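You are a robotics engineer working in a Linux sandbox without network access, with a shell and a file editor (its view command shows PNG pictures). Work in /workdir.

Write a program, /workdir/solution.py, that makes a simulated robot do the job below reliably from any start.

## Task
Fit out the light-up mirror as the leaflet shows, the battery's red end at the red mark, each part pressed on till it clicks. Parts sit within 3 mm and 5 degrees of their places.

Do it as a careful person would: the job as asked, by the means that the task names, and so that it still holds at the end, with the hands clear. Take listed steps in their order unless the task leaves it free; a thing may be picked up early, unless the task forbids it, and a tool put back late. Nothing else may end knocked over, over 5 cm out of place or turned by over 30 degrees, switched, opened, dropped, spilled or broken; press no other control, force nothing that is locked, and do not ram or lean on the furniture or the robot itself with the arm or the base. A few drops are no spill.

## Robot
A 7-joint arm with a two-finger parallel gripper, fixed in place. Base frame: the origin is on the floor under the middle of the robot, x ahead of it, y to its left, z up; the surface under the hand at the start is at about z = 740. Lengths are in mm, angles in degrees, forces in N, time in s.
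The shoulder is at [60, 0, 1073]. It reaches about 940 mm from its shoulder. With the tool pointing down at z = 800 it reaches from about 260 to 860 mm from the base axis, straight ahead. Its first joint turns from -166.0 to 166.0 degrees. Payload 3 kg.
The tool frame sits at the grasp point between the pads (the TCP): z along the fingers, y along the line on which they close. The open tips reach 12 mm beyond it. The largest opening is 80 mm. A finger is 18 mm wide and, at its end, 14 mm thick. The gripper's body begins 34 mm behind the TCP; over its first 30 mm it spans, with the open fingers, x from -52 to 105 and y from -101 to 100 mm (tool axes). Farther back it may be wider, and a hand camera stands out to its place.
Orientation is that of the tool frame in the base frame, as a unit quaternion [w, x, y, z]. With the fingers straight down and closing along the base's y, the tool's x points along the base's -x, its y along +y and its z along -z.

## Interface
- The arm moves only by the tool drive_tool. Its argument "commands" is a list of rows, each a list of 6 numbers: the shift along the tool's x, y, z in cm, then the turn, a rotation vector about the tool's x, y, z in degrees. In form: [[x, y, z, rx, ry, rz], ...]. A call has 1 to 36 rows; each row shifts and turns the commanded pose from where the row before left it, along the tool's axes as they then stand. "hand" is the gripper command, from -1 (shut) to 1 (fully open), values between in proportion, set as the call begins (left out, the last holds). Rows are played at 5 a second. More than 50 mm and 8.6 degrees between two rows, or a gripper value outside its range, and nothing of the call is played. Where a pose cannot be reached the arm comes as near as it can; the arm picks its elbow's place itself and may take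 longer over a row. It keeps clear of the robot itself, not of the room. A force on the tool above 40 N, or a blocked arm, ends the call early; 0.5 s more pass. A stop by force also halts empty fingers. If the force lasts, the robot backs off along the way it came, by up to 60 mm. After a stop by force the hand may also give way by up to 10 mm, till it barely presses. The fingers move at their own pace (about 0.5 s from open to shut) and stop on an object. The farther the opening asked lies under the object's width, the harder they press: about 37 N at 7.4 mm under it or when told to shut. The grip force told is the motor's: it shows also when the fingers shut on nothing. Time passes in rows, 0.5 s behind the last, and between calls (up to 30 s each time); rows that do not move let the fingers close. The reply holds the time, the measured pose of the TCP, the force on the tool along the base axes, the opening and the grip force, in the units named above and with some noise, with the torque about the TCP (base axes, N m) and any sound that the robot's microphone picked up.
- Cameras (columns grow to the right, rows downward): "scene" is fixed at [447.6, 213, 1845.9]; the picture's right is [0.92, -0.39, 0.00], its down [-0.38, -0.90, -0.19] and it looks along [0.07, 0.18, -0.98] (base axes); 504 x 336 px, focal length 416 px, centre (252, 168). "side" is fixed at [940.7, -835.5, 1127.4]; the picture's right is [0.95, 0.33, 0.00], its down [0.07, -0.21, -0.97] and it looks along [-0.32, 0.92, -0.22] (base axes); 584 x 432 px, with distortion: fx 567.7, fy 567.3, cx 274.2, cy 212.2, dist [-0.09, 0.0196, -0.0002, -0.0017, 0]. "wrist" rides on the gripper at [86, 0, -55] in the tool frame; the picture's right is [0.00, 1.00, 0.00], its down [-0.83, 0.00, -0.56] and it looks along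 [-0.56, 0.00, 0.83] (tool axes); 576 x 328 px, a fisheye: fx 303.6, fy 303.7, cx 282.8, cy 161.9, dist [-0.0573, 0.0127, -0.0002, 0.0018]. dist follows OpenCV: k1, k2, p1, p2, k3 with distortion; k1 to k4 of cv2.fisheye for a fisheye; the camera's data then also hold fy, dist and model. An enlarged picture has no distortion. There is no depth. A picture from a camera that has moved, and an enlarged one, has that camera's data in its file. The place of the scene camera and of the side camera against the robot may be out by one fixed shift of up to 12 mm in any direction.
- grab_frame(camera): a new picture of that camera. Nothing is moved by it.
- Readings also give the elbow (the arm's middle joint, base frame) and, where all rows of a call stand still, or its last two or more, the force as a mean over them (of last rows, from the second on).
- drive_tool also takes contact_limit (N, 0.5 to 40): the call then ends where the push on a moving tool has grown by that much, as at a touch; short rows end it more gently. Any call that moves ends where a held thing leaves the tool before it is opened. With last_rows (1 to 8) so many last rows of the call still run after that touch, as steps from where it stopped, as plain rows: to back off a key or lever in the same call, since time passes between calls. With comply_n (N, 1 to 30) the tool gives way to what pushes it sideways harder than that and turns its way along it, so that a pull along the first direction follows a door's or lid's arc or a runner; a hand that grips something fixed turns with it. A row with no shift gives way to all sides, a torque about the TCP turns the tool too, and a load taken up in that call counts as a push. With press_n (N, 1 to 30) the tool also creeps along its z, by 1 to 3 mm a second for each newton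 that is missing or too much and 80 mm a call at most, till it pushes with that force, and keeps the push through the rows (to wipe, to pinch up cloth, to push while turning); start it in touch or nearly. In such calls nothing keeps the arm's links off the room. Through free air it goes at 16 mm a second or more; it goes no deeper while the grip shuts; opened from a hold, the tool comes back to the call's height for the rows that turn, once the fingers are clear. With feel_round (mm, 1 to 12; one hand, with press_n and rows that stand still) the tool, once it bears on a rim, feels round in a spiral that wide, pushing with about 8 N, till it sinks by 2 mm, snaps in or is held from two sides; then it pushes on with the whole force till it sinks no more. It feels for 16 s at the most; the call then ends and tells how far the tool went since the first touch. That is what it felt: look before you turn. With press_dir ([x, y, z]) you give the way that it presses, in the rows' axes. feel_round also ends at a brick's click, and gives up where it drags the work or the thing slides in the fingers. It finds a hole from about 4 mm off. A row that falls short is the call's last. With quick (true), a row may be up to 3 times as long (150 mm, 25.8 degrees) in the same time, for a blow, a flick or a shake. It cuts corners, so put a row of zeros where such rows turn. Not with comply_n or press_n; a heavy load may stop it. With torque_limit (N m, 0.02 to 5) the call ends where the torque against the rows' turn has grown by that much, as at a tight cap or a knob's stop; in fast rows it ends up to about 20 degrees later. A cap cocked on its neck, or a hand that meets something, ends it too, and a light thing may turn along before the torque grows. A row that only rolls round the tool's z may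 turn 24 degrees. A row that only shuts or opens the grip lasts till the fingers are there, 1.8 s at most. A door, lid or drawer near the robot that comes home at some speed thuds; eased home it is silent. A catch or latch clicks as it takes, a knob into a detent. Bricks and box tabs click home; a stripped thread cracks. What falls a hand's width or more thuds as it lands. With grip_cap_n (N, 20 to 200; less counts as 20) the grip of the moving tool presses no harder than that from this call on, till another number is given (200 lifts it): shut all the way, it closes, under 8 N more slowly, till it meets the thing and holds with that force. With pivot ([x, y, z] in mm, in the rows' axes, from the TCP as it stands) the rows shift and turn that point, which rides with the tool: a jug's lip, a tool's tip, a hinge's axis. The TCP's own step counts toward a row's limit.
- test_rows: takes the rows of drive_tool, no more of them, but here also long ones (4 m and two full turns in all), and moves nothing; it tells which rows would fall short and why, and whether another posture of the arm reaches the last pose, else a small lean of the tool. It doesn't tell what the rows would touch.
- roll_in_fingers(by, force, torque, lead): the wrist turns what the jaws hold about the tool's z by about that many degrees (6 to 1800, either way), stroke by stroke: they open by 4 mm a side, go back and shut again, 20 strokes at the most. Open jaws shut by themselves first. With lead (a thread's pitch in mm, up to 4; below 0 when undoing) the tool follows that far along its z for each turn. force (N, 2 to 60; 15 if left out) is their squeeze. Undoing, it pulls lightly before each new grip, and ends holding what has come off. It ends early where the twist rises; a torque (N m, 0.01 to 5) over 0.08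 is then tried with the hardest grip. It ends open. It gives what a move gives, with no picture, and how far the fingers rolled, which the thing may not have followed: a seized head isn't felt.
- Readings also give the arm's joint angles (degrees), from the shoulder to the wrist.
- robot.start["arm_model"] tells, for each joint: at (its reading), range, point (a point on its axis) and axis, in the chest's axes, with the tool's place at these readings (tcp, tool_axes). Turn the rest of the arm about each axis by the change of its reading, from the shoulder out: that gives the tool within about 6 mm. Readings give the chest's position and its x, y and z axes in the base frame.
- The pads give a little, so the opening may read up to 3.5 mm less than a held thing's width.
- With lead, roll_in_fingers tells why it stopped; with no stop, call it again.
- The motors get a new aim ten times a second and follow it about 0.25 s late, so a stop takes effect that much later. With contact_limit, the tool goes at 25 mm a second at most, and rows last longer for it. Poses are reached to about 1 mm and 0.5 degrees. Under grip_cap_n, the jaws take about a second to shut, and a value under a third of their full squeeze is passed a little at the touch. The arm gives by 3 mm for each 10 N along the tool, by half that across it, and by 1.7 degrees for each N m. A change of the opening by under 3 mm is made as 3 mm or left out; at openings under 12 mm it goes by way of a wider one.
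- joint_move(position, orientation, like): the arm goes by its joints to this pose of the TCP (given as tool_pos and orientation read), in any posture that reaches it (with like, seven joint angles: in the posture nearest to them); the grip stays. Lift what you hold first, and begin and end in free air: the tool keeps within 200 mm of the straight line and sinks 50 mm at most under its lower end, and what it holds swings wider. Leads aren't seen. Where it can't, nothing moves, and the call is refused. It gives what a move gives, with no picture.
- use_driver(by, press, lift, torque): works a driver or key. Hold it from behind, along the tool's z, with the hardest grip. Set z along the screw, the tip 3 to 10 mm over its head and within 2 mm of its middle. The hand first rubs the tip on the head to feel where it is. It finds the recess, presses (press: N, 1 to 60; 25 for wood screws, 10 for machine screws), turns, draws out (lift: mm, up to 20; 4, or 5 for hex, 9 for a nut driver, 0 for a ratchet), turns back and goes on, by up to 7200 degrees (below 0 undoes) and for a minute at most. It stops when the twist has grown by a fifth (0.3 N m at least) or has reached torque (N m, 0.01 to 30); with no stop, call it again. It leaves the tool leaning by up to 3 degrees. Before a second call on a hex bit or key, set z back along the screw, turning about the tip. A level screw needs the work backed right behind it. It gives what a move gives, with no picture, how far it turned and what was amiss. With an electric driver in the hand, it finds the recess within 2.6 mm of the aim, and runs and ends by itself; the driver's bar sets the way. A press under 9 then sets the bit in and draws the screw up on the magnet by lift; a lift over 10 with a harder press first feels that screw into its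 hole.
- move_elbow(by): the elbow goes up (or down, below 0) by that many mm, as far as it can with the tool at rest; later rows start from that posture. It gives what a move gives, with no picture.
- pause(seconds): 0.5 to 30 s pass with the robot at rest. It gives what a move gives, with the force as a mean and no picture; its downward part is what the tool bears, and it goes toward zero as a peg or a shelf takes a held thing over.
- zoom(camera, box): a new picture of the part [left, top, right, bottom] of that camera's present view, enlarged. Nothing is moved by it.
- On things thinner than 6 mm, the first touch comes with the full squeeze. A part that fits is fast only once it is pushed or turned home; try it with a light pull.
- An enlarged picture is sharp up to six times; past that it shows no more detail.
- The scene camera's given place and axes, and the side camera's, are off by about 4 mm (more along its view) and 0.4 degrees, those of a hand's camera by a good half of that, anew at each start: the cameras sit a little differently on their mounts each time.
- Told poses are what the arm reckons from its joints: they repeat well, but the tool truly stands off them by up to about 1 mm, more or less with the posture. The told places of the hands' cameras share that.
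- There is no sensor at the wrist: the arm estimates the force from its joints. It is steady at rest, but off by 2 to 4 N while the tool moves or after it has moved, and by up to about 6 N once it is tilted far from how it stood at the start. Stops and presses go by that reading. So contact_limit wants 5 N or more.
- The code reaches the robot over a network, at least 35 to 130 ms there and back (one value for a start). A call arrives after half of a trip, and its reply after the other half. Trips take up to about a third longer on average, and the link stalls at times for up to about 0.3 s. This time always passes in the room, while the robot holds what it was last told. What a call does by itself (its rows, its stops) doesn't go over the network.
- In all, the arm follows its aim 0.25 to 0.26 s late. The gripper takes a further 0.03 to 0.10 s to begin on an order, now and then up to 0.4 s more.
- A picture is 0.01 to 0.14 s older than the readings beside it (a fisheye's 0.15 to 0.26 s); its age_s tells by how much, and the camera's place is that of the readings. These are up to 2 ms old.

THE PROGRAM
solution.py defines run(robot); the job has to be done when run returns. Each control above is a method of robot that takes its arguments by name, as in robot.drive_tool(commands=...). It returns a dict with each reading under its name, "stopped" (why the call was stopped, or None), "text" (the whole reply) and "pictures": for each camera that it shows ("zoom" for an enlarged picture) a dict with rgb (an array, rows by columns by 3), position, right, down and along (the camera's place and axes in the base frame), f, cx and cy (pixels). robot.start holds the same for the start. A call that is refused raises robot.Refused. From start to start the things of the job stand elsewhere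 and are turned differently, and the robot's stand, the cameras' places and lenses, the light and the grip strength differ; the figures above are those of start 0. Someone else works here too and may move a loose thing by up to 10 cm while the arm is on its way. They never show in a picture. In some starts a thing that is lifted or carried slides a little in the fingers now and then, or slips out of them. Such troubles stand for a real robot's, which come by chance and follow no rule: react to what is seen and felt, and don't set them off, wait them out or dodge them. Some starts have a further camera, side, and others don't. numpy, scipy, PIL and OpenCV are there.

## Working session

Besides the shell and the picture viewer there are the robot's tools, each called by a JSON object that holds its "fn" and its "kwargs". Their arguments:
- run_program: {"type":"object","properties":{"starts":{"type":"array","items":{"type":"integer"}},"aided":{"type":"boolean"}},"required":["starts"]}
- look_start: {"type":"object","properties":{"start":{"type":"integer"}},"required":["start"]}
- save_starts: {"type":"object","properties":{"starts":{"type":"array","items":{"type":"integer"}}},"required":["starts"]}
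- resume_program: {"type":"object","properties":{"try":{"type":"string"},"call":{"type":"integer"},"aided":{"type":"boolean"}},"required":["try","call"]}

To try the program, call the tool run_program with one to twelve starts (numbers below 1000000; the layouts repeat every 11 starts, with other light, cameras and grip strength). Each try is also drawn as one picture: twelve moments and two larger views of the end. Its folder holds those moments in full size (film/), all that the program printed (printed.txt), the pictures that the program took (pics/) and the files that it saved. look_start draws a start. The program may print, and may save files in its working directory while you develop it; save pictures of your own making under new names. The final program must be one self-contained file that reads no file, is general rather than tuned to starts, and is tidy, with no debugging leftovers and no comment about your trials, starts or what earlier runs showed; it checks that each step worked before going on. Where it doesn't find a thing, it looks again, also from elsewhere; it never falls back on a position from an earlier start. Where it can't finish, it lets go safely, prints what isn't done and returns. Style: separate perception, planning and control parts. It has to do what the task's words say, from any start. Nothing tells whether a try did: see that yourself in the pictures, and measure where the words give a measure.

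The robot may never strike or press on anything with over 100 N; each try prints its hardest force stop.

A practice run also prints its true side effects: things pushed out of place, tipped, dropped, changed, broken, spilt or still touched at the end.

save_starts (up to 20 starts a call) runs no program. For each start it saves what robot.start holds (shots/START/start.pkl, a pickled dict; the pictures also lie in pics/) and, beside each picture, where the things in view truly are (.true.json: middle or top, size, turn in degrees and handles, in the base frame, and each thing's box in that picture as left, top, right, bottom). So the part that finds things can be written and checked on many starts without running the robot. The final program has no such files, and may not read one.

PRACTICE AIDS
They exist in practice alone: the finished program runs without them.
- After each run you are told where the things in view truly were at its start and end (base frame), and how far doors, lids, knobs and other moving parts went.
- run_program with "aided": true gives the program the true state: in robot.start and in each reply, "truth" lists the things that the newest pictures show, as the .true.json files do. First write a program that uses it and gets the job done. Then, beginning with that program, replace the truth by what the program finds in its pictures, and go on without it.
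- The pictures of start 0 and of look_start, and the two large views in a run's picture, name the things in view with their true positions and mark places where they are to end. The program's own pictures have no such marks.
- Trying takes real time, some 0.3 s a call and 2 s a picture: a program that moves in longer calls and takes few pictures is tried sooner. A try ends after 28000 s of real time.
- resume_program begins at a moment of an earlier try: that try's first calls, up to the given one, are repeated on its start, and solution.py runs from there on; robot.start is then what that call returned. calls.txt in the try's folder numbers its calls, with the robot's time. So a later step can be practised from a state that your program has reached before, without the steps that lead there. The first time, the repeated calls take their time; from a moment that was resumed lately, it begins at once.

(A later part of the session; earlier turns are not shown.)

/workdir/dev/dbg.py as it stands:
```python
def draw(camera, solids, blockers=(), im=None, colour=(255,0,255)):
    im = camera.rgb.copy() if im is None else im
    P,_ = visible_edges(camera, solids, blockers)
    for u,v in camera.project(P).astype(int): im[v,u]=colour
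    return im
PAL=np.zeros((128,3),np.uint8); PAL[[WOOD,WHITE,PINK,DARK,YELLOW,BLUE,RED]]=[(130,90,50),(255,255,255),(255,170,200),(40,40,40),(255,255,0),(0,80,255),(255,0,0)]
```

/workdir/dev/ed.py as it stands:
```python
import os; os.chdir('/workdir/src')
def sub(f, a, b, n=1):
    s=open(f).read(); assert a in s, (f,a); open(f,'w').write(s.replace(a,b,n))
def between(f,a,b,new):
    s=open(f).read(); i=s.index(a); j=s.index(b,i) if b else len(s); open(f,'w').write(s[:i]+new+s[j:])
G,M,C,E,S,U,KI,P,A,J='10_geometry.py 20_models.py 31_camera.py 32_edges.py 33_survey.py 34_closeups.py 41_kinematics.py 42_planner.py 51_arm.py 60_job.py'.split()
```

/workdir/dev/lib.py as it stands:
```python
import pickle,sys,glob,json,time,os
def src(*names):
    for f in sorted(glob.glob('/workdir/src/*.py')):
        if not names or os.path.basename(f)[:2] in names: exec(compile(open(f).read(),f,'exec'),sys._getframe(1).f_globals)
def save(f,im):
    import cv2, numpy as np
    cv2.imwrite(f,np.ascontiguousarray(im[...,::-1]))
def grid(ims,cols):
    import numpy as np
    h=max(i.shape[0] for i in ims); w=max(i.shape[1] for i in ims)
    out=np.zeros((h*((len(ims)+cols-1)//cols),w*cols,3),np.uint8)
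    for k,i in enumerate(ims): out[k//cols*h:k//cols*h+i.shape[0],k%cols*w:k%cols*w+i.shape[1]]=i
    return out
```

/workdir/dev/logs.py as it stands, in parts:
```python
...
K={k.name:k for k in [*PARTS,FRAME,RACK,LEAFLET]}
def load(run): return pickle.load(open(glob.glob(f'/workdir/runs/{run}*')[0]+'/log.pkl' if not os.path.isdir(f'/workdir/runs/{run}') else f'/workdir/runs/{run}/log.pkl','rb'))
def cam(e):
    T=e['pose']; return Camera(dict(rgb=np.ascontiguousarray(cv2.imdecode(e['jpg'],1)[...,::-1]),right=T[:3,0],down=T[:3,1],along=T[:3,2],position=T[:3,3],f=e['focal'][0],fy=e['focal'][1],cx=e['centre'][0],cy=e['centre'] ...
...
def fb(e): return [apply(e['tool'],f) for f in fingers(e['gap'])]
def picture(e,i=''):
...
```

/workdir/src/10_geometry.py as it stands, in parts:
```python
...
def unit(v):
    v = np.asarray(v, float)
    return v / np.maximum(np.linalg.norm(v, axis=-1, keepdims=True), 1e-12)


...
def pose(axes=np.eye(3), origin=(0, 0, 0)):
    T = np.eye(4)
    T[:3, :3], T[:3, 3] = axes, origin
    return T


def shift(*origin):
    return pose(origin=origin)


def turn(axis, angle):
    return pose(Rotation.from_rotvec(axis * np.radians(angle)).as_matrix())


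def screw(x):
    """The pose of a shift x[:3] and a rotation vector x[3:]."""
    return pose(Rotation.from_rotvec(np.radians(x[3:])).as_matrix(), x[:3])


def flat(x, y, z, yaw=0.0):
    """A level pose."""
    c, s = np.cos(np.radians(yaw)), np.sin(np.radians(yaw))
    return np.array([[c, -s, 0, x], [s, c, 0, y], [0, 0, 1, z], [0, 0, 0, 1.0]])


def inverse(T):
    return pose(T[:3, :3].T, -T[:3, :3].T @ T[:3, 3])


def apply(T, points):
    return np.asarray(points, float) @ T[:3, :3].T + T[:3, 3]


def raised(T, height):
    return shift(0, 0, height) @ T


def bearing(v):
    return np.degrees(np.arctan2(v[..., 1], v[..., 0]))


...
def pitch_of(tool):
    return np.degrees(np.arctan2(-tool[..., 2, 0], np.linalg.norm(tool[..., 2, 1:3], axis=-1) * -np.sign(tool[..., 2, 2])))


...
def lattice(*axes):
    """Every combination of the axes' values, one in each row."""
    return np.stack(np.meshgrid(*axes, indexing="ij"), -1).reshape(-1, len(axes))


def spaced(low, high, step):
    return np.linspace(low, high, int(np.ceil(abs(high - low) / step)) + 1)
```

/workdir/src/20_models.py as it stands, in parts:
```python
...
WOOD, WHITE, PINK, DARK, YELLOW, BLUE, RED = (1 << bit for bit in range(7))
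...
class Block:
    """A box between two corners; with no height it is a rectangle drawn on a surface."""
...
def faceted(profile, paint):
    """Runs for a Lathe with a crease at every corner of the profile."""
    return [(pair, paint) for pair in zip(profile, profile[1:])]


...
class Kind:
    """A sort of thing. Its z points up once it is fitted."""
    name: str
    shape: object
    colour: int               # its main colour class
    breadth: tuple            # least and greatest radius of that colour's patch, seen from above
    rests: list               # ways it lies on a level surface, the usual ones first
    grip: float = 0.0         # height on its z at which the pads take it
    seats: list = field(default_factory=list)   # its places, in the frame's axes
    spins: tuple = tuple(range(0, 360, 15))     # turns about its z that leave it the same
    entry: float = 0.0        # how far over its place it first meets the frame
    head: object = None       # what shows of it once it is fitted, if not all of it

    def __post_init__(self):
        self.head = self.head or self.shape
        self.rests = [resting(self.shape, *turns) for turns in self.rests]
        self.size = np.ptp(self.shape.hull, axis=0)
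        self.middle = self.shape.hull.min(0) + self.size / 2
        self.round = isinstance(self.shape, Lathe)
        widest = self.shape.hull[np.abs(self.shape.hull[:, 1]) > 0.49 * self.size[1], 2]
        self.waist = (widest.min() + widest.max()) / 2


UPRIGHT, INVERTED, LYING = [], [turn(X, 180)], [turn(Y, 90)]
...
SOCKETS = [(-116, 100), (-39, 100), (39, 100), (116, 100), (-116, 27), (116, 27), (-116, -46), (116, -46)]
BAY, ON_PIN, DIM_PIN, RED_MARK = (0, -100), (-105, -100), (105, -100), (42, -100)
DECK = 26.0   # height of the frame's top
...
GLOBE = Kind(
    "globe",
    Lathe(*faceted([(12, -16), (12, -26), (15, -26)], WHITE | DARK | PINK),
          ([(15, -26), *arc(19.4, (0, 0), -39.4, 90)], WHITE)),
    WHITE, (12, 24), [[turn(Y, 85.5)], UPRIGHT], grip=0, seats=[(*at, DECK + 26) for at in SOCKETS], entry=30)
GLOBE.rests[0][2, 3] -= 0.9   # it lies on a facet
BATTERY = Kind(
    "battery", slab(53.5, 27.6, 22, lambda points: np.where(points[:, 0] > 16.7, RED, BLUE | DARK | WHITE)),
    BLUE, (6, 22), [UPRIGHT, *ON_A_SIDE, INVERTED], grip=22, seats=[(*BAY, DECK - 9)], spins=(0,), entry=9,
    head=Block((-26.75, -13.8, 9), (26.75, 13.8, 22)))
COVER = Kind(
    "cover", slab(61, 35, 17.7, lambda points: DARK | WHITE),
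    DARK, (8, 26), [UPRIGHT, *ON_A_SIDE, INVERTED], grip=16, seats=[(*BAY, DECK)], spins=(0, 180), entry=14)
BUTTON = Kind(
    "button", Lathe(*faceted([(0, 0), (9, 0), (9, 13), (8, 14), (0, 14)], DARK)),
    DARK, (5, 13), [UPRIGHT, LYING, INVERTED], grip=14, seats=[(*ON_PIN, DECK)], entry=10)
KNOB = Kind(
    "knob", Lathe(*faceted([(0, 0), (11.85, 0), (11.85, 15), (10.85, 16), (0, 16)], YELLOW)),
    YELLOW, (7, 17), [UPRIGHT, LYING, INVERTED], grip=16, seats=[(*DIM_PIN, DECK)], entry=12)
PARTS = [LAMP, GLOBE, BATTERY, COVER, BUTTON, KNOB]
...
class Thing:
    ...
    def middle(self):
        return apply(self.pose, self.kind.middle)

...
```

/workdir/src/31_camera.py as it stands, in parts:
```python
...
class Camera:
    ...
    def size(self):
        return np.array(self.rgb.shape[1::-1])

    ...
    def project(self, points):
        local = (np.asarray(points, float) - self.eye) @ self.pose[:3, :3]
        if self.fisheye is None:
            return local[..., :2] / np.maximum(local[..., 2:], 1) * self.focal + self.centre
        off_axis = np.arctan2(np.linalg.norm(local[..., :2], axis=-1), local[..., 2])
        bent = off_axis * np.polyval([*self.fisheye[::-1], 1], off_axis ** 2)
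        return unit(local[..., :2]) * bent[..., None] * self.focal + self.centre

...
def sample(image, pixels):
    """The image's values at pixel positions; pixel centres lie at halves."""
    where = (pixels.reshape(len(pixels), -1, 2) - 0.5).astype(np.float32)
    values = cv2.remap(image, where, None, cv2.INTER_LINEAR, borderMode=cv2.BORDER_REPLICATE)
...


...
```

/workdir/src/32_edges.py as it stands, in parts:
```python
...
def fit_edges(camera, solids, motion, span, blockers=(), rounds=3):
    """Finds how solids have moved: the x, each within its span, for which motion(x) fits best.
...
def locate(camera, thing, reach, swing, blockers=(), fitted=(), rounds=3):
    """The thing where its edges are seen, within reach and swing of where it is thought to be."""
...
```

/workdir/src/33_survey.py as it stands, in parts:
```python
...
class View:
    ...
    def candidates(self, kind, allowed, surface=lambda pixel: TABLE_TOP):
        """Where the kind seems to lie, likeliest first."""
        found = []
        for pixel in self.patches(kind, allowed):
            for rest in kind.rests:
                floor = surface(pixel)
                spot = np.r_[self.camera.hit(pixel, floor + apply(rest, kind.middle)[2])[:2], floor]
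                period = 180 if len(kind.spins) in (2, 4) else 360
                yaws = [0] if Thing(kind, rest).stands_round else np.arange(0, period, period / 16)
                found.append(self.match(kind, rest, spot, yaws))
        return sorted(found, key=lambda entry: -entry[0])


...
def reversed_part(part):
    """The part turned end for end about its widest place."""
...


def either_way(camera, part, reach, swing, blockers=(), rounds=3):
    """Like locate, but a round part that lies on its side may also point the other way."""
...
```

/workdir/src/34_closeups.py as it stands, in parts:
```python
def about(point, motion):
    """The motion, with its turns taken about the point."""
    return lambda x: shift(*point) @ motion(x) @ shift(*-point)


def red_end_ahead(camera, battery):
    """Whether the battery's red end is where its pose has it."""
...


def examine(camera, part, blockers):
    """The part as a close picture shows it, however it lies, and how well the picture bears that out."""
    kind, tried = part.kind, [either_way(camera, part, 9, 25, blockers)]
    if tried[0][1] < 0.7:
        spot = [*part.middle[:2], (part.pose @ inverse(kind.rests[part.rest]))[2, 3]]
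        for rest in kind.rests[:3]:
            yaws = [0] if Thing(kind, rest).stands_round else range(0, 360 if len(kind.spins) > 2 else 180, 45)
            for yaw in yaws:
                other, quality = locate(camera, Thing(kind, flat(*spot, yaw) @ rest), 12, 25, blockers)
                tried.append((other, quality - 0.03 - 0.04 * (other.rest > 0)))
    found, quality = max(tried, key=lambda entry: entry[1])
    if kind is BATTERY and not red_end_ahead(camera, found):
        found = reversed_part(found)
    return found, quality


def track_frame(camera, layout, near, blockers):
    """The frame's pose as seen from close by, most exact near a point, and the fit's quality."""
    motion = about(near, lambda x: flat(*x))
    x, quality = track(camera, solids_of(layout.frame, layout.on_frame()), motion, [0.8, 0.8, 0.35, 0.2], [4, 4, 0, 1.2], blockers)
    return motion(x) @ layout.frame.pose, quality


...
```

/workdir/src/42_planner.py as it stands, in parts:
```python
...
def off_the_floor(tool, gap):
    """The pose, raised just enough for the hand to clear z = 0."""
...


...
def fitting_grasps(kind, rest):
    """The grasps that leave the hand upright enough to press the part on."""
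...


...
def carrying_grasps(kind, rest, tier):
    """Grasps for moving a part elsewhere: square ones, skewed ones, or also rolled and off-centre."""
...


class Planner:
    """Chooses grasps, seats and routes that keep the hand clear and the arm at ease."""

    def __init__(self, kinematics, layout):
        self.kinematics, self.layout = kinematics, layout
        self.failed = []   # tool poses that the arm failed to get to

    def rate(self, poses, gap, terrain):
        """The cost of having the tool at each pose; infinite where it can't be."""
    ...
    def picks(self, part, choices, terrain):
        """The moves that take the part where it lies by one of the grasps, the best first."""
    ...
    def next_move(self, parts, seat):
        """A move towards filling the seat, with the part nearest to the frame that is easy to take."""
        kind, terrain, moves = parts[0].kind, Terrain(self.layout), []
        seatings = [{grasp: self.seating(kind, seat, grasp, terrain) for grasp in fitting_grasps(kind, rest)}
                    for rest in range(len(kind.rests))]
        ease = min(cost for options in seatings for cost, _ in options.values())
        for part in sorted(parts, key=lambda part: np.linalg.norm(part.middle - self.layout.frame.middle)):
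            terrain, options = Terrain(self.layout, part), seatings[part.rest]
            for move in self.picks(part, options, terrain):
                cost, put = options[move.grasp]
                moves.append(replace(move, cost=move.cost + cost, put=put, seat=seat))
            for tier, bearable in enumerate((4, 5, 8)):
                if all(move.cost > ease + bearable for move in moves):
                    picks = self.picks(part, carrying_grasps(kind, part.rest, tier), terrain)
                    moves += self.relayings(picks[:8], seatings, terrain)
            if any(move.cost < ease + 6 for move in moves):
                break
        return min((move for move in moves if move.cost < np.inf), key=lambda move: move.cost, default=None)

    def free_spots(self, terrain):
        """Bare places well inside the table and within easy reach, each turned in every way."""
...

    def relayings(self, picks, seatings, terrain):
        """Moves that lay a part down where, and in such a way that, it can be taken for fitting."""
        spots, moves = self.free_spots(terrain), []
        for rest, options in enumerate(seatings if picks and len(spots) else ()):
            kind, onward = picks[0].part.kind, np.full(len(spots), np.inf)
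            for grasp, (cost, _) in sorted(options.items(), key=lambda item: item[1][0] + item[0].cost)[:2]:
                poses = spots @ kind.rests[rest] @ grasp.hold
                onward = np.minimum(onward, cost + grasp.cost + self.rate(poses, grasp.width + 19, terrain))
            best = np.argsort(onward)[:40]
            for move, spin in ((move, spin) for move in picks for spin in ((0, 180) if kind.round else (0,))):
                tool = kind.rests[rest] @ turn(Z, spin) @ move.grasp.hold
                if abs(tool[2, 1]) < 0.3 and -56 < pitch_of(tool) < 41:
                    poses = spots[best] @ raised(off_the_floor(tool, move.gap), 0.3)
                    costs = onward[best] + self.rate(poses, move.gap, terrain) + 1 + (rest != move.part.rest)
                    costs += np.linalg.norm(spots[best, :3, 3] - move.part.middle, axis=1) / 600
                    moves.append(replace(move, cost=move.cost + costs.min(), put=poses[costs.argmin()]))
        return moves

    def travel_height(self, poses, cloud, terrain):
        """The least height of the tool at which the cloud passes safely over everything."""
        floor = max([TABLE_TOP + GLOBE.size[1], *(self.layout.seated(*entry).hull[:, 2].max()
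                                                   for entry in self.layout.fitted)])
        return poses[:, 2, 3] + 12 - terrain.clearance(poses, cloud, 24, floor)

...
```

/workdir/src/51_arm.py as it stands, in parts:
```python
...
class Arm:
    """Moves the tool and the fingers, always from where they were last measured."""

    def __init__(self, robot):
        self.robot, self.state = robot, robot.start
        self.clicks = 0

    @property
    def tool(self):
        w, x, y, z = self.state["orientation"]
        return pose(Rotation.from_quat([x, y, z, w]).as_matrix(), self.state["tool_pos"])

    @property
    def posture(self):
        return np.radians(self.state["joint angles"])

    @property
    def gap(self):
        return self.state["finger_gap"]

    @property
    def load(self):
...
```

View /workdir/m1.png

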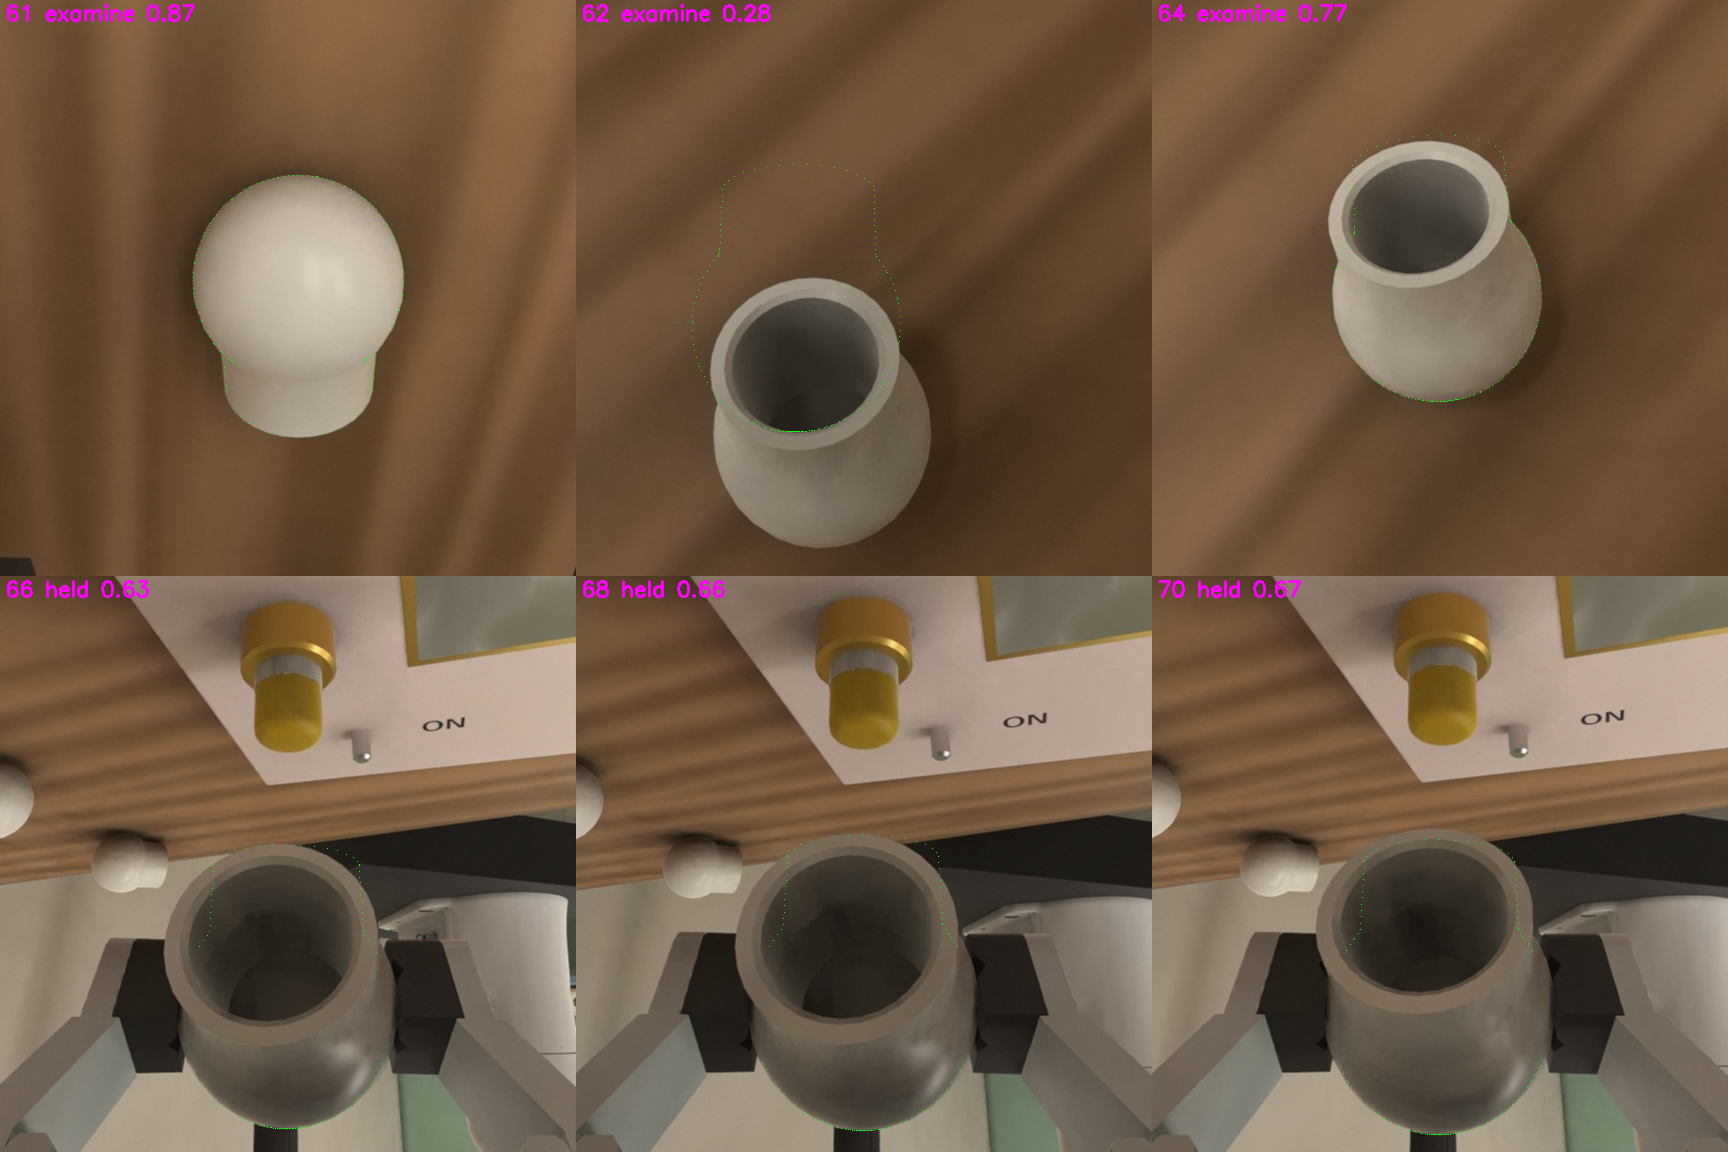

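```bash
cd /workdir/runs && c(){ cut -c1-118; }; grep -B4 -m1 "did not close" 026_start0/printed.txt | c; echo; grep -B9 -A6 -m1 "hand met" 026_start16/printed.txt | c; echo; grep -B12 -A6 -m1 "hand met" 026_start7/printed.txt | c; echo; grep -B3 "did not close" 026_start9/printed.txt | grep -v survey | c | head -12; echo; grep -A19 "drop battery" 026_start7/printed.txt | grep -v hide | c; grep -A3 "drop battery\|drop knob" 026_start16/printed.txt | grep exam | c
```

```text
  scene [5.3, -8.4, -1.9] [0.0, 0.0, -0.6]
  #6 survey True [8, 8, 1, 1, 1, 1] odd [] [490.5, 361.2, 753.0]
  #7 examine lamp 0 [628.1, 142.6] moved [-0.4, -0.4, 0.0] 5 q0.97
t46 pick lamp [628.0, 143.0] pitch -0 gap 29 cost 3.7 -> [650.0, 47.0]
lamp: the fingers did not close on the part

  #18 examine lamp 0 [397.7, 120.5] moved [-0.4, 0.4, 0.0] 5 q0.94
t272 pick lamp [398.0, 120.0] pitch -30 gap 29 cost 4.1 -> [549.0, 52.0]
   gap 14.8 32.2
  #19 examine lamp 0 [553.5, 50.4] moved [3.0, 0.6, 0.0] 0 q0.91
t297 pick lamp [554.0, 50.0] pitch -50 gap 29 cost 2.0 -> (116, 27, 38.0)
   gap 14.4 32.6
  #20 frame [-3.5, 0.6, -0.0] [0.0, 0.0, -0.5] q0.84
  #21 held [0.9, 0.1, 0.4] [-0.0, -2.7, -0.0] q1.00
     {'contact_limit': 8} [3.7, 1.1, 22.4] F [4.5, -3.7, -0.1] gap 14.4  stop
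lamp: the hand met something on its way down
  #22 survey True [7, 8, 1, 1, 1, 1] odd [] [453.4, 403.1, 753.0]
  #23 frame [0.3, 0.8, -0.1] [0.0, 0.0, -0.0] q0.92
  #24 sits [0.5, -0.0, 2.6] q0.99
  POKE
     {'contact_limit': 7} [375.0, 314.3, 809.6] F [-0.2, 0.2, 3.3] gap 0.0  stop
     {'contact_limit': 33.7} [375.0, 314.5, 808.6] F [0.6, 2.5, 0.2] gap 0.0 snap stop

  #15 held [-5.5, -0.2, 1.0] [0.0, 32.1, 0.1] q0.87
  #16 frame [0.3, -2.0, -0.1] [0.0, 0.0, 0.2] q0.89
  #17 held [-2.1, 0.1, -0.1] [0.0, 8.7, -0.0] q0.91
lamp: the part has shifted in the fingers
     {'contact_limit': 7} [496.4, -512.8, 771.4] F [-0.2, -0.6, 0.8] gap 14.0  stop
  #18 survey True [8, 8, 1, 1, 1, 1] odd [] [679.8, 29.9, 753.0]
  #19 examine lamp 0 [511.7, -159.7] moved [1.8, -0.9, 0.0] 5 q0.94
t212 pick lamp [512.0, -160.0] pitch -50 gap 29 cost 3.6 -> (-116, -46, 38.0)
   gap 14.4 38.1
  #20 frame [1.6, -1.2, -1.1] [0.0, 0.0, 0.1] q0.88
  #21 held [0.1, -0.2, 0.3] [-0.0, 0.3, -0.0] q0.96
     {'contact_limit': 8} [0.2, -0.3, 29.1] F [-0.6, 0.8, 1.0] gap 14.4 snap stop
lamp: the hand met something on its way down
  #22 survey True [7, 8, 1, 1, 1, 1] odd [('button', 1)] [679.8, 29.9, 753.0]
  #23 frame [2.4, -0.8, -0.3] [0.0, 0.0, 0.3] q0.89
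  #24 sits [0.7, -0.1, 1.7] q0.96
  POKE
     {'contact_limit': 34.0} [801.3, 64.5, 807.8] F [-4.6, 0.3, 4.0] gap 0.0  stop
  #25 examine lamp 0 [509.2, -162.5] moved [2.2, -0.8, 0.0] 3 q0.93

  #51 examine globe 0 [672.5, 74.6] moved [0.1, -0.2, 0.0] 0 q0.69
t886 pick globe [673.0, 75.0] pitch -15 gap 61 cost 5.9 -> [550.0, 199.0]
globe: the fingers did not close on the part
  #53 examine globe 0 [675.3, 73.3] moved [0.1, -0.6, 0.0] 9 q0.73
t921 pick globe [675.0, 73.0] pitch -15 gap 65 cost 6.2 -> [551.0, 199.0]
globe: the fingers did not close on the part
  #55 examine globe 0 [677.4, 72.4] moved [-0.2, -1.2, 0.0] 179 q0.68
t957 pick globe [677.0, 72.0] pitch -15 gap 65 cost 6.9 -> [551.0, 199.0]
globe: the fingers did not close on the part

  INJECT drop battery [613.0, -101.0, 850.0]
battery: the part slipped out
  #93 survey True [0, 0, 1, 1, 1, 1] odd [('button', 1)] [679.8, 30.3, 753.0]
  #94 examine battery 0 [594.6, -193.3] moved [0.9, -0.5, 0.0] 0 q1.00
t1520 pick battery [595.0, -193.0] pitch -0 gap 41 cost 0.3 -> (0, -100, 17.0)
   gap 27.3 38.2
  #95 frame [2.2, -0.6, -0.4] [0.0, 0.0, -0.2] q0.95
  #96 held [-0.4, -0.3, 0.2] [-0.0, -0.6, -0.0] q0.98
     {'contact_limit': 8} [0.9, -0.2, 12.3] F [-0.2, -2.2, 1.8] gap 27.3  
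     {'contact_limit': 7} [-0.2, 0.0, 0.5] F [0.0, -3.5, 6.4] gap 27.3  
     {'contact_limit': 27.6} [-0.5, -0.2, 0.0] F [1.0, -2.2, 5.2] gap 27.3  stop
  #97 frame [1.8, -0.5, -0.0] [0.0, 0.0, 0.1] q0.82
battery: no click was heard
  #98 survey True [0, 0, 1, 1, 1, 1] odd [] [679.8, 30.3, 753.0]
  #99 frame [1.8, -1.5, -0.1] [0.0, 0.0, 0.1] q0.98
  #100 sits [0.6, 0.0, 0.6] q0.97
  POKE
     {'contact_limit': 7} [691.2, 129.8, 790.4] F [1.6, -1.0, 2.3] gap 0.0  stop
  #85 examine battery 0 [723.8, 349.4] moved [0.6, 0.6, 0.0] 0 q0.99
  #96 examine knob 0 [315.3, 239.9] moved [-0.6, 0.0, 0.0] 0 q0.85
```

```bash
cd /workdir/dev && python - <<'E'
from logs import *
L=[('026_start0',7),('026_start16',21),('026_start16',20),('026_start7',14),('026_start7',20),('026_start9',51),('026_start7',94),('026_start7',118)]
ims=[cv2.resize(picture(load(r)[i],r[9:]+':%d'%i),(400,400),interpolation=cv2.INTER_AREA) for r,i in L]
save('/workdir/m1.png',grid(ims,4))
E
cd ../runs; grep -A5 -m1 "did not close" 026_start0/printed.txt | cut -c1-110;  sed -n '/drop lamp \[797/,/#15 held/p' 026_start7/printed.txt | cut -c1-110; grep -B3 -A8 "INJECT frame \[-7.3" 026_start16/printed.txt | cut -c1-110
```

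```text
lamp: the fingers did not close on the part
  #8 survey True [8, 8, 1, 1, 1, 1] odd [] [490.5, 361.2, 753.0]
  #9 examine lamp 0 [641.4, 195.8] moved [-0.1, -0.7, 0.0] 5 q0.86
t72 pick lamp [641.0, 196.0] pitch -0 gap 29 cost 4.0 -> [650.0, 47.0]
   gap 14.7 37.4
  #10 examine lamp 0 [646.4, 49.1] moved [-4.4, -0.8, 0.0] 0 q0.93
  INJECT drop lamp [797.0, 70.0, 816.0]
lamp: the part slipped out
  #9 survey True [8, 8, 1, 1, 1, 1] odd [] [679.8, 29.9, 753.0]
  #10 examine lamp 0 [709.5, -198.4] moved [0.6, 0.6, 0.0] 5 q0.97
t111 pick lamp [710.0, -198.0] pitch -0 gap 29 cost 3.4 -> [498.0, -503.0]
   gap 14.8 38.3
  #11 examine lamp 0 [503.5, -502.0] moved [3.1, -1.7, 0.0] 0 q0.98
t140 pick lamp [503.0, -502.0] pitch -50 gap 29 cost 1.8 -> (-116, -46, 38.0)
   gap 14.4 38.2
  ELBOW 62 rose 55 tool [-0.3, 1.9, -0.7] [55.0, 75.0, -59.0, 84.0, 24.0, 42.0, 76.0] [43.0, 61.0, -41.0, 85.0
  #12 frame [1.3, -0.9, -1.2] [0.0, 0.0, 0.0] q0.86
  #13 held [-3.5, -0.1, 0.9] [0.1, 23.7, 0.1] q0.64
  #14 frame [-0.9, 1.5, 0.3] [0.0, 0.0, 0.3] q0.84
  #15 held [-5.5, -0.2, 1.0] [0.0, 32.1, 0.1] q0.87
  #10 examine lamp 0 [703.8, -48.0] moved [3.4, 1.9, 0.0] 0 q0.93
t135 pick lamp [704.0, -48.0] pitch -50 gap 29 cost 1.5 -> (116, 27, 38.0)
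   gap 14.8 31.8
  INJECT frame [-7.3, 9.5, 0.0] 0
  #11 frame [3.5, -2.8, -0.2] [0.0, 0.0, -1.2] q0.83
  #12 held [3.7, 0.4, 0.7] [-0.1, -19.6, -0.1] q0.94
lamp: the part has shifted in the fingers
  #13 survey True [7, 8, 1, 1, 1, 1] odd [] [457.2, 401.5, 753.0]
  #14 examine lamp 0 [498.5, 122.2] moved [-0.3, 0.6, 0.0] 1 q0.98
t191 pick lamp [498.0, 122.0] pitch -15 gap 29 cost 3.8 -> [599.0, 102.0]
   gap 14.8 32.4
  #15 examine lamp 0 [602.6, 101.1] moved [2.8, 0.3, 0.0] 0 q0.93
```

View /workdir/m1.png

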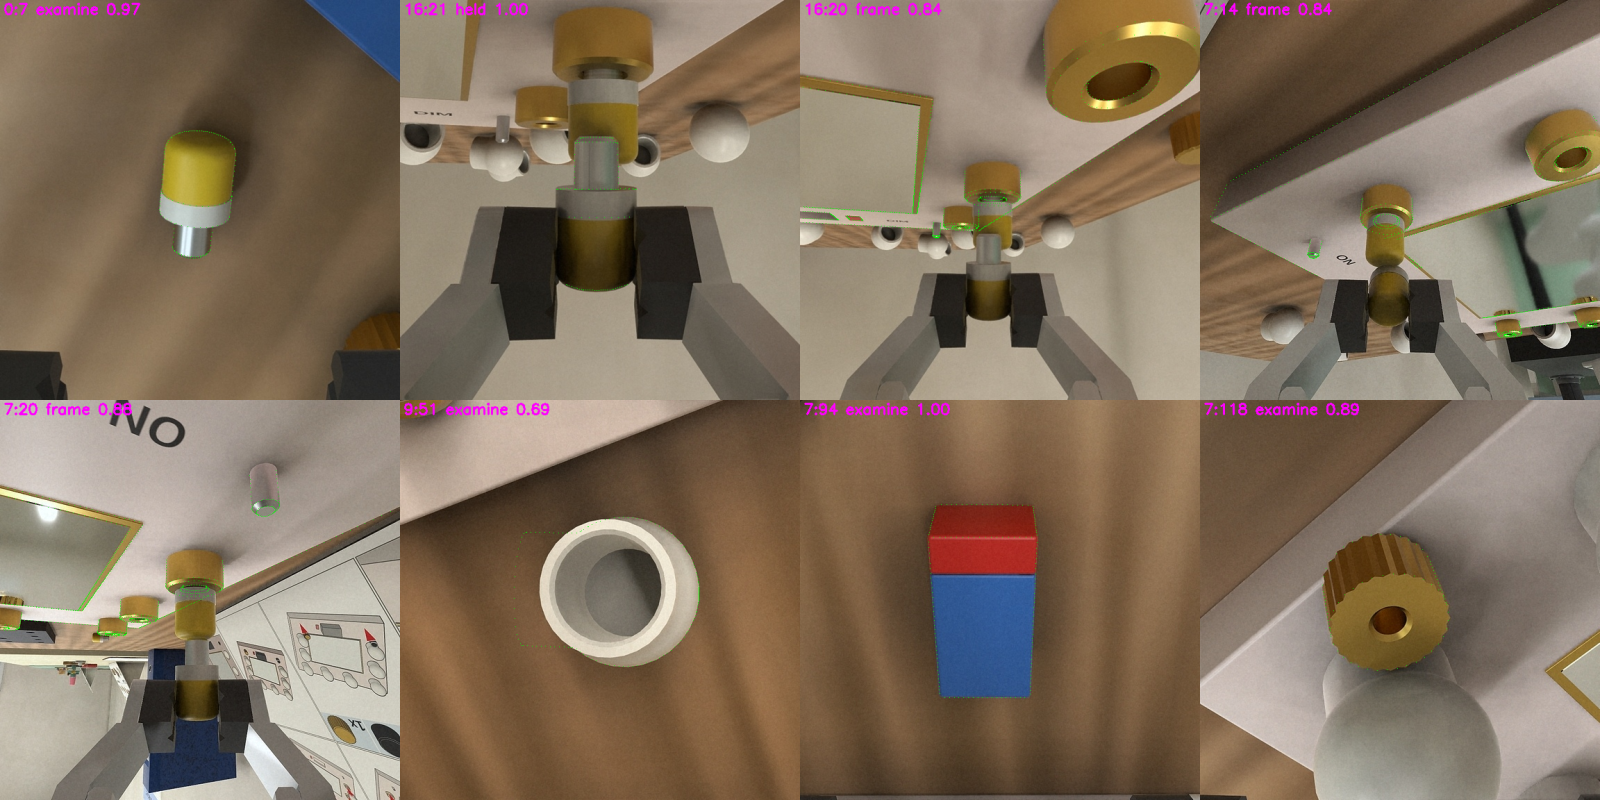

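```bash
cd /workdir/dev && grep -n "telltale\|righting" ../src/*.py | head -3; python - <<'E'
from ed import *
# models
sub(M,'''    head: object = None       # what shows of it once it is fitted, if not all of it
''','''    head: object = None       # what shows of it once it is fitted, if not all of it
    telltale: tuple = None    # if its top (1) or underside (-1) alone has marks: which, and how far out in x and y
''')
sub(M,"WHITE, (12, 24), [[turn(Y, 85.5)], UPRIGHT], grip=0, seats=[(*at, DECK + 26) for at in SOCKETS], entry=30)",
"WHITE, (12, 24), [[turn(Y, tilt)] for tilt in (85.5, 0, 115, 145, 180)], grip=0,\n    seats=[(*at, DECK + 26) for at in SOCKETS], entry=30)")
sub(M,"head=Block((-26.75, -13.8, 9), (26.75, 13.8, 22)))","head=Block((-26.75, -13.8, 9), (26.75, 13.8, 22)), telltale=(1, 13, 9))")
sub(M,"spins=(0, 180), entry=14)","spins=(0, 180), entry=14,\n    telltale=(-1, 25, 12))")
sub(M,"seats=[(*ON_PIN, DECK)], entry=10)","seats=[(*ON_PIN, DECK)], entry=10, telltale=(-1, 4.5, 4.5))")
sub(M,"seats=[(*DIM_PIN, DECK)], entry=12)","seats=[(*DIM_PIN, DECK)], entry=12, telltale=(-1, 5.5, 5.5))")
sub(M,"ways it lies on a level surface, the usual ones first","ways it lies on a level surface, the two most usual ones first")
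sub(S,"            for rest in kind.rests:\n                floor","            for rest in kind.rests[:2]:\n                floor")
# closeups
between(U,'def examine(','def track_frame(',
'''def facing(camera, part):
    """How squarely the part's top (above zero) or its underside (below) faces the camera."""
    return unit(camera.eye - part.middle) @ part.pose[:3, 2]


def marking(camera, part):
    """How strongly the top or the underside, whichever faces the camera, is marked."""
    xs, ys = (spaced(-far, far, 0.5) for far in part.kind.telltale[1:])
    face = lattice(xs, ys, [np.sign(facing(camera, part)) * part.kind.size[2] / 2]) + part.kind.middle
    tone = sample(camera.tone, camera.project(apply(part.pose, face))).mean(1).reshape(len(xs), -1)
    return np.percentile(ndimage.gaussian_gradient_magnitude(np.log(tone + 12), 1.5), 95)


def right_way_up(camera, part):
    """The part, turned over if the marks on the face that the camera sees say so."""
    side = facing(camera, part)
    if abs(side) < 0.35 or (marking(camera, part) > MARKED) == (side * part.kind.telltale[0] > 0):
        return part
    centre = shift(*part.kind.middle)
    return Thing(part.kind, part.pose @ centre @ turn(Y if part.kind.round else X, 180) @ inverse(centre))


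def locate_rolled(camera, globe, reach, blockers):
    """Like locate for a globe that has come to rest on its dome, at whatever tilt."""
    centre = pose(globe.pose[:3, :3], globe.pose[:3, 3])

    def motion(x):
        return shift(*x[:2], 0) @ centre @ screw([0, 0, 0, x[2], x[3], 0]) @ inverse(centre)

    x, quality = fit_edges(camera, [globe.solid], motion, [reach, reach, 25, 20], blockers, rounds=4)
    axis = (motion(x) @ globe.pose)[:3, 2]
    found = flat(*(motion(x) @ globe.pose)[:3, 3], bearing(axis)) @ turn(Y, np.degrees(np.arccos(axis[2])))
    return Thing(GLOBE, found), quality


def examine(camera, part, blockers):
    """The part as a close picture shows it, however it lies, and how well the picture bears that out."""
    kind, tried = part.kind, [either_way(camera, part, 9, 25, blockers)]
    if tried[0][1] < (0.85 if kind is GLOBE else 0.7):
        spot = [*part.middle[:2], part.floor]
        for rest in kind.rests if kind is GLOBE else kind.rests[:2]:
            yaws = [0] if Thing(kind, rest).stands_round else range(0, 360 if kind.round else 180, 45)
            for other in (Thing(kind, flat(*spot, yaw) @ rest) for yaw in yaws):
                other, quality = (locate_rolled(camera, other, 12, blockers) if other.rest > 1 else
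                                  locate(camera, other, 12, 25, blockers))
                tried.append((other, quality - 0.03 - 0.04 * (other.rest > 0)))
    found, quality = max(tried, key=lambda entry: entry[1])
    if kind is BATTERY and not red_end_ahead(camera, found):
        found = reversed_part(found)
    return right_way_up(camera, found) if kind.telltale else found, quality


''')
sub(U,'def about(point','MARKED = 0.03   # the least marking of a face that has a label or a hollow\n\n\ndef about(point')
sub(M,'''    @property
    def stands_round(self):''','''    @property
    def floor(self):
        """The height of the surface that it lies on."""
        return self.pose[2, 3] - self.kind.rests[self.rest][2, 3]

    @property
    def stands_round(self):''')
# planner
sub(P,'''class Planner:''','''def layings(kind, grasp):
    """The ways of lying in which a part so held can be put down, each with the tool's pose for it."""
    tools = [(rest, lying @ turn(Z, spin) @ grasp.hold)
             for rest, lying in enumerate(kind.rests) for spin in ((0, 180) if kind.round else (0,))]
    return [(rest, tool) for rest, tool in tools if abs(tool[2, 1]) < 0.3 and -56 < pitch_of(tool) < 41]


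@cache
def righting_grasps(kind, rest):
    """The grasps with which a part can be put down nearer to upright than it lay."""
    return [grasp for grasp in carrying_grasps(kind, rest, 0)
            if any(kind.rests[other][2, 2] > kind.rests[rest][2, 2] + 0.5 for other, _ in layings(kind, grasp))]


class Planner:''')
between(P,'    def relayings(','    def travel_height(',
'''    def onward(self, kind, rest, options, spots, terrain):
        """The cost of going on with a part laid at each spot: of fitting it, or else of righting it further."""
        plans = [(cost + grasp.cost, grasp) for grasp, (cost, _) in options.items() if cost < np.inf]
        plans = plans or [(15 - 8 * kind.rests[rest][2, 2] + grasp.cost / 10, grasp) for grasp in righting_grasps(kind, rest)]
        return np.min([np.full(len(spots), np.inf), *(
            cost + self.rate(spots @ kind.rests[rest] @ grasp.hold, grasp.span + 13, terrain)
            for cost, grasp in sorted(plans, key=lambda plan: plan[0])[:2])], 0)

    def relayings(self, picks, seatings, terrain):
        """Moves that lay a part down where, and in such a way that, it can be taken for fitting."""
        spots, onward, moves = self.free_spots(terrain), {}, []
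        for move in picks if len(spots) else ():
            kind = move.part.kind
            for rest, tool in layings(kind, move.grasp):
                if rest not in onward:
                    onward[rest] = self.onward(kind, rest, seatings[rest], spots, terrain)
                best = np.argsort(onward[rest])[:40]
                poses = spots[best] @ raised(off_the_floor(tool, move.gap), 0.3)
                costs = onward[rest][best] + self.rate(poses, move.gap, terrain) + 1 + (rest != move.part.rest)
                costs += np.linalg.norm(spots[best, :3, 3] - move.part.middle, axis=1) / 600
                moves.append(replace(move, cost=move.cost + costs.min(), put=poses[costs.argmin()]))
        return moves

''')
sub(P,'''                    picks = self.picks(part, carrying_grasps(kind, part.rest, tier), terrain)
                    moves += self.relayings(picks[:8], seatings, terrain)''','''                    picks = self.picks(part, carrying_grasps(kind, part.rest, tier), terrain)[:8]
                    picks += self.picks(part, righting_grasps(kind, part.rest), terrain)[:4 * (tier == 1)]
                    moves += self.relayings(picks, seatings, terrain)''')
E
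cat > t21.py <<'E'
from logs import *
import glob,collections,time
D=collections.defaultdict(list)
for run in sorted(glob.glob('/workdir/runs/02[126]*')):
    r=run.split('/')[-1]
    for i,e in enumerate(load(r)):
        if e['tag']=='examine' and K[e['kind']].telltale and e['q']>.45:
            c=cam(e); t=Thing(K[e['kind']],e['found']); D[e['kind']].append((round(marking(c,t),3),r[1:3]+r[9:]+':%d'%i))
for k,v in D.items(): v=sorted(v); print(k,len(v),v[:4],np.median([a for a,b in v]),v[-10:] if k=='knob' else v[-3:])
for r,i in [('026_start6',62),('026_start6',64),('026_start9',51),('026_start9',53),('026_start9',55)]:
    e=load(r)[i]; t=time.time(); p,q=examine(cam(e),Thing(GLOBE,e['prior']),fb(e)); print(r,i,p.rest,round(np.degrees(np.arccos(p.pose[2,2]))),round(q,2),round(time.time()-t,1))
for k in PARTS: print(k.name,[(len(fitting_grasps(k,r)),len(righting_grasps(k,r))) for r in range(len(k.rests))])
E
python t21.py
```

```text
battery 23 [(np.float32(0.005), '267:94'), (np.float32(0.086), '267:92'), (np.float32(0.088), '227:82'), (np.float32(0.122), '260:78')] 0.144 [(np.float32(0.151), '261:82'), (np.float32(0.154), '215:70'), (np.float32(0.155), '2616:85')]
cover 20 [(np.float32(0.005), '2216:87'), (np.float32(0.005), '228:74'), (np.float32(0.005), '2616:88'), (np.float32(0.006), '212:78')] 0.0085 [(np.float32(0.017), '267:103'), (np.float32(0.018), '214:77'), (np.float32(0.018), '269:106')]
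button 19 [(np.float32(0.003), '228:77'), (np.float32(0.004), '2210:75'), (np.float32(0.005), '211:78'), (np.float32(0.005), '213:79')] 0.006 [(np.float32(0.011), '212:81'), (np.float32(0.011), '229:78'), (np.float32(0.011), '229:81')]
knob 26 [(np.float32(0.003), '210:79'), (np.float32(0.003), '213:84'), (np.float32(0.003), '2222:81'), (np.float32(0.003), '228:82')] 0.006 [(np.float32(0.01), '227:93'), (np.float32(0.01), '229:86'), (np.float32(0.01), '267:116'), (np.float32(0.24), '267:118'), (np.float32(0.241), '267:120'), (np.float32(0.241), '267:122'), (np.float32(0.242), '267:126'), (np.float32(0.244), '267:130'), (np.float32(0.245), '267:124'), (np.float32(0.245), '267:128')]
026_start6 62 0 86 0.27 2.2
026_start6 64 0 86 0.77 2.0
026_start9 51 4 157 0.84 2.0
026_start9 53 4 156 0.82 2.0
026_start9 55 4 157 0.81 2.0
lamp [(1, 0)]
globe [(1, 2), (10, 0), (0, 9), (0, 5), (0, 10)]
battery [(20, 0), (1, 1), (1, 1), (0, 2)]
cover [(20, 0), (1, 1), (1, 1), (0, 2)]
button [(10, 0), (1, 1), (0, 2)]
knob [(10, 0), (1, 1), (0, 2)]
```

```bash
cd /workdir/dev && cat > t22.py <<'E'
from logs import *
e=load('026_start6')[64]; c=cam(e); part=Thing(GLOBE,e['prior']); spot=[*part.middle[:2],part.floor]; T=[]
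for rest in GLOBE.rests[2:]:
    for yaw in range(0,360,45):
        p,q=locate_rolled(c,Thing(GLOBE,flat(*spot,yaw)@rest),12,fb(e)); T.append((q,p))
T.sort(key=lambda t:-t[0]); ims=[]
for q,p in T[:2]:
    print(round(q,2),round(np.degrees(np.arccos(p.pose[2,2]))),round(bearing(p.pose[:3,2])),p.pose[:3,3].round(1))
    im=c.rgb.copy(); draw(c,[p.solid],fb(e),im,(255,0,0)); ims.append(cv2.resize(im[100:440,130:450],None,fx=1.5,fy=1.5))
e=load('026_start9')[51]; c=cam(e); p,q=examine(c,Thing(GLOBE,e['prior']),fb(e)); im=c.rgb.copy(); draw(c,[p.solid],fb(e),im,(255,0,0)); ims.append(cv2.resize(im[100:440,160:480],None,fx=1.5,fy=1.5))
print([r[2,3].round(1) for r in GLOBE.rests])
save('/workdir/m1.png',grid(ims,3))
E
python t22.py
```

```text
0.77 157 13 [379.  543.2 759.4]
0.77 157 13 [379.  543.2 759.4]
[np.float64(18.5), np.float64(26.0), np.float64(19.4), np.float64(19.4), np.float64(19.4)]
```

View /workdir/m1.png

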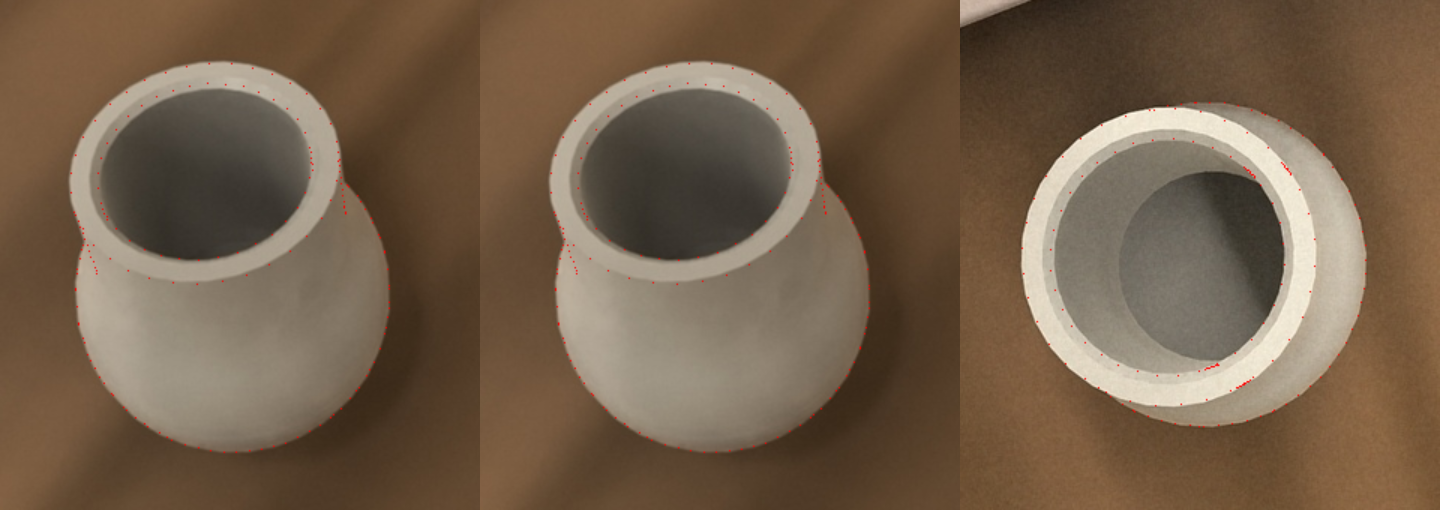

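```bash
cd /workdir/dev && python - <<'E'
from ed import *
sub(M,"faceted([(12, -16), (12, -26), (15, -26)], WHITE | DARK | PINK)","faceted([(11.8, -16), (11.8, -25), (12.7, -26), (15, -26)], WHITE | DARK | PINK)")
E
cat > t23.py <<'E'
import os; os.environ['OMP_NUM_THREADS']='1'; os.environ['OPENBLAS_NUM_THREADS']='1'
from logs import *
import glob
from multiprocessing import Pool
def one(r):
    out=[]
    for i,e in enumerate(load(r)):
        if e['tag']=='examine' and e['kind']=='globe' and (e['q']<0.9) and e['q']>.45:
            c=cam(e); part=Thing(GLOBE,e['prior']); spot=[*part.middle[:2],part.floor]
            q0=either_way(c,Thing(GLOBE,e['found']),3,10,fb(e))[1]
            qr=max(locate_rolled(c,Thing(GLOBE,flat(*spot,yaw)@rest),12,fb(e))[1] for rest in GLOBE.rests[2:] for yaw in (range(0,360,45) if rest[2,2]>-.9 else [0]))
            out.append((round(qr-q0,2),round(q0,2),round(qr,2),r,i))
    return out
if __name__=='__main__':
    R=sorted(sum(Pool(os.cpu_count()).map(one,[r.split('/')[-1] for r in sorted(glob.glob('/workdir/runs/02[26]*'))]),[]))
    print(len(R),np.percentile([r[0] for r in R],[0,50,80,90])); [print(*r) for r in R[-22:]]
E
nproc; time python t23.py
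```

```text
2
144 [-0.47  -0.31   0.024  0.1  ]
0.07 0.88 0.95 026_start0 74
0.08 0.73 0.81 026_start7 75
0.09 0.87 0.97 022_start9 64
0.09 0.88 0.97 026_start16 53
0.09 0.89 0.99 022_start13 38
0.09 0.91 1.0 026_start16 57
0.1 0.87 0.98 026_start1 66
0.1 0.9 1.0 026_start3 68
0.11 0.76 0.87 026_start6 64
0.11 0.85 0.96 026_start6 132
0.11 0.86 0.97 022_start7 71
0.11 0.89 1.0 026_start6 134
0.12 0.84 0.96 026_start6 125
0.13 0.86 0.99 022_start6 68
0.17 0.74 0.9 026_start9 58
0.23 0.73 0.96 026_start9 59
0.25 0.73 0.98 026_start9 53
0.28 0.71 0.99 026_start9 55
0.31 0.69 1.0 026_start9 51
0.32 0.6 0.91 026_start9 77
0.32 0.62 0.94 022_start7 70
0.32 0.66 0.98 026_start9 57
real	2m17.039s
user	3m39.158s
sys	0m29.548s
```

```bash
cd /workdir/dev && python - <<'E'
from logs import *
L=[('022_start7',70),('022_start7',71),('026_start6',132),('022_start6',68),('026_start3',68),('026_start9',59),('026_start9',77),('026_start7',75)]
ims=[]
for r,i in L:
    e=load(r)[i]; c=cam(e); part=Thing(GLOBE,e['prior']); spot=[*part.middle[:2],part.floor]
    p,q=max((locate_rolled(c,Thing(GLOBE,flat(*spot,yaw)@rest),12,fb(e)) for rest in GLOBE.rests[2:] for yaw in (range(0,360,45) if rest[2,2]>-.9 else [0])),key=lambda t:t[1])
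    print(r,i,'prior rest',part.rest,'rolled',round(np.degrees(np.arccos(p.pose[2,2]))),round(q,2),'facing',round(facing(c,p),2))
    im=c.rgb.copy(); draw(c,[p.solid],fb(e),im,(255,0,0)); ims.append(cv2.resize(im[70:500,70:500],(330,330),interpolation=cv2.INTER_AREA))
save('/workdir/m1.png',grid(ims,4))
E
```

```text
022_start7 70 prior rest 0 rolled 100 0.94 facing -0.5
022_start7 71 prior rest 0 rolled 102 0.97 facing -0.01
026_start6 132 prior rest 0 rolled 86 0.96 facing 0.42
022_start6 68 prior rest 0 rolled 87 0.99 facing 0.41
026_start3 68 prior rest 0 rolled 88 1.0 facing 0.24
026_start9 59 prior rest 0 rolled 157 0.96 facing -0.88
026_start9 77 prior rest 0 rolled 125 0.91 facing -0.86
026_start7 75 prior rest 0 rolled 86 0.81 facing -0.44
```

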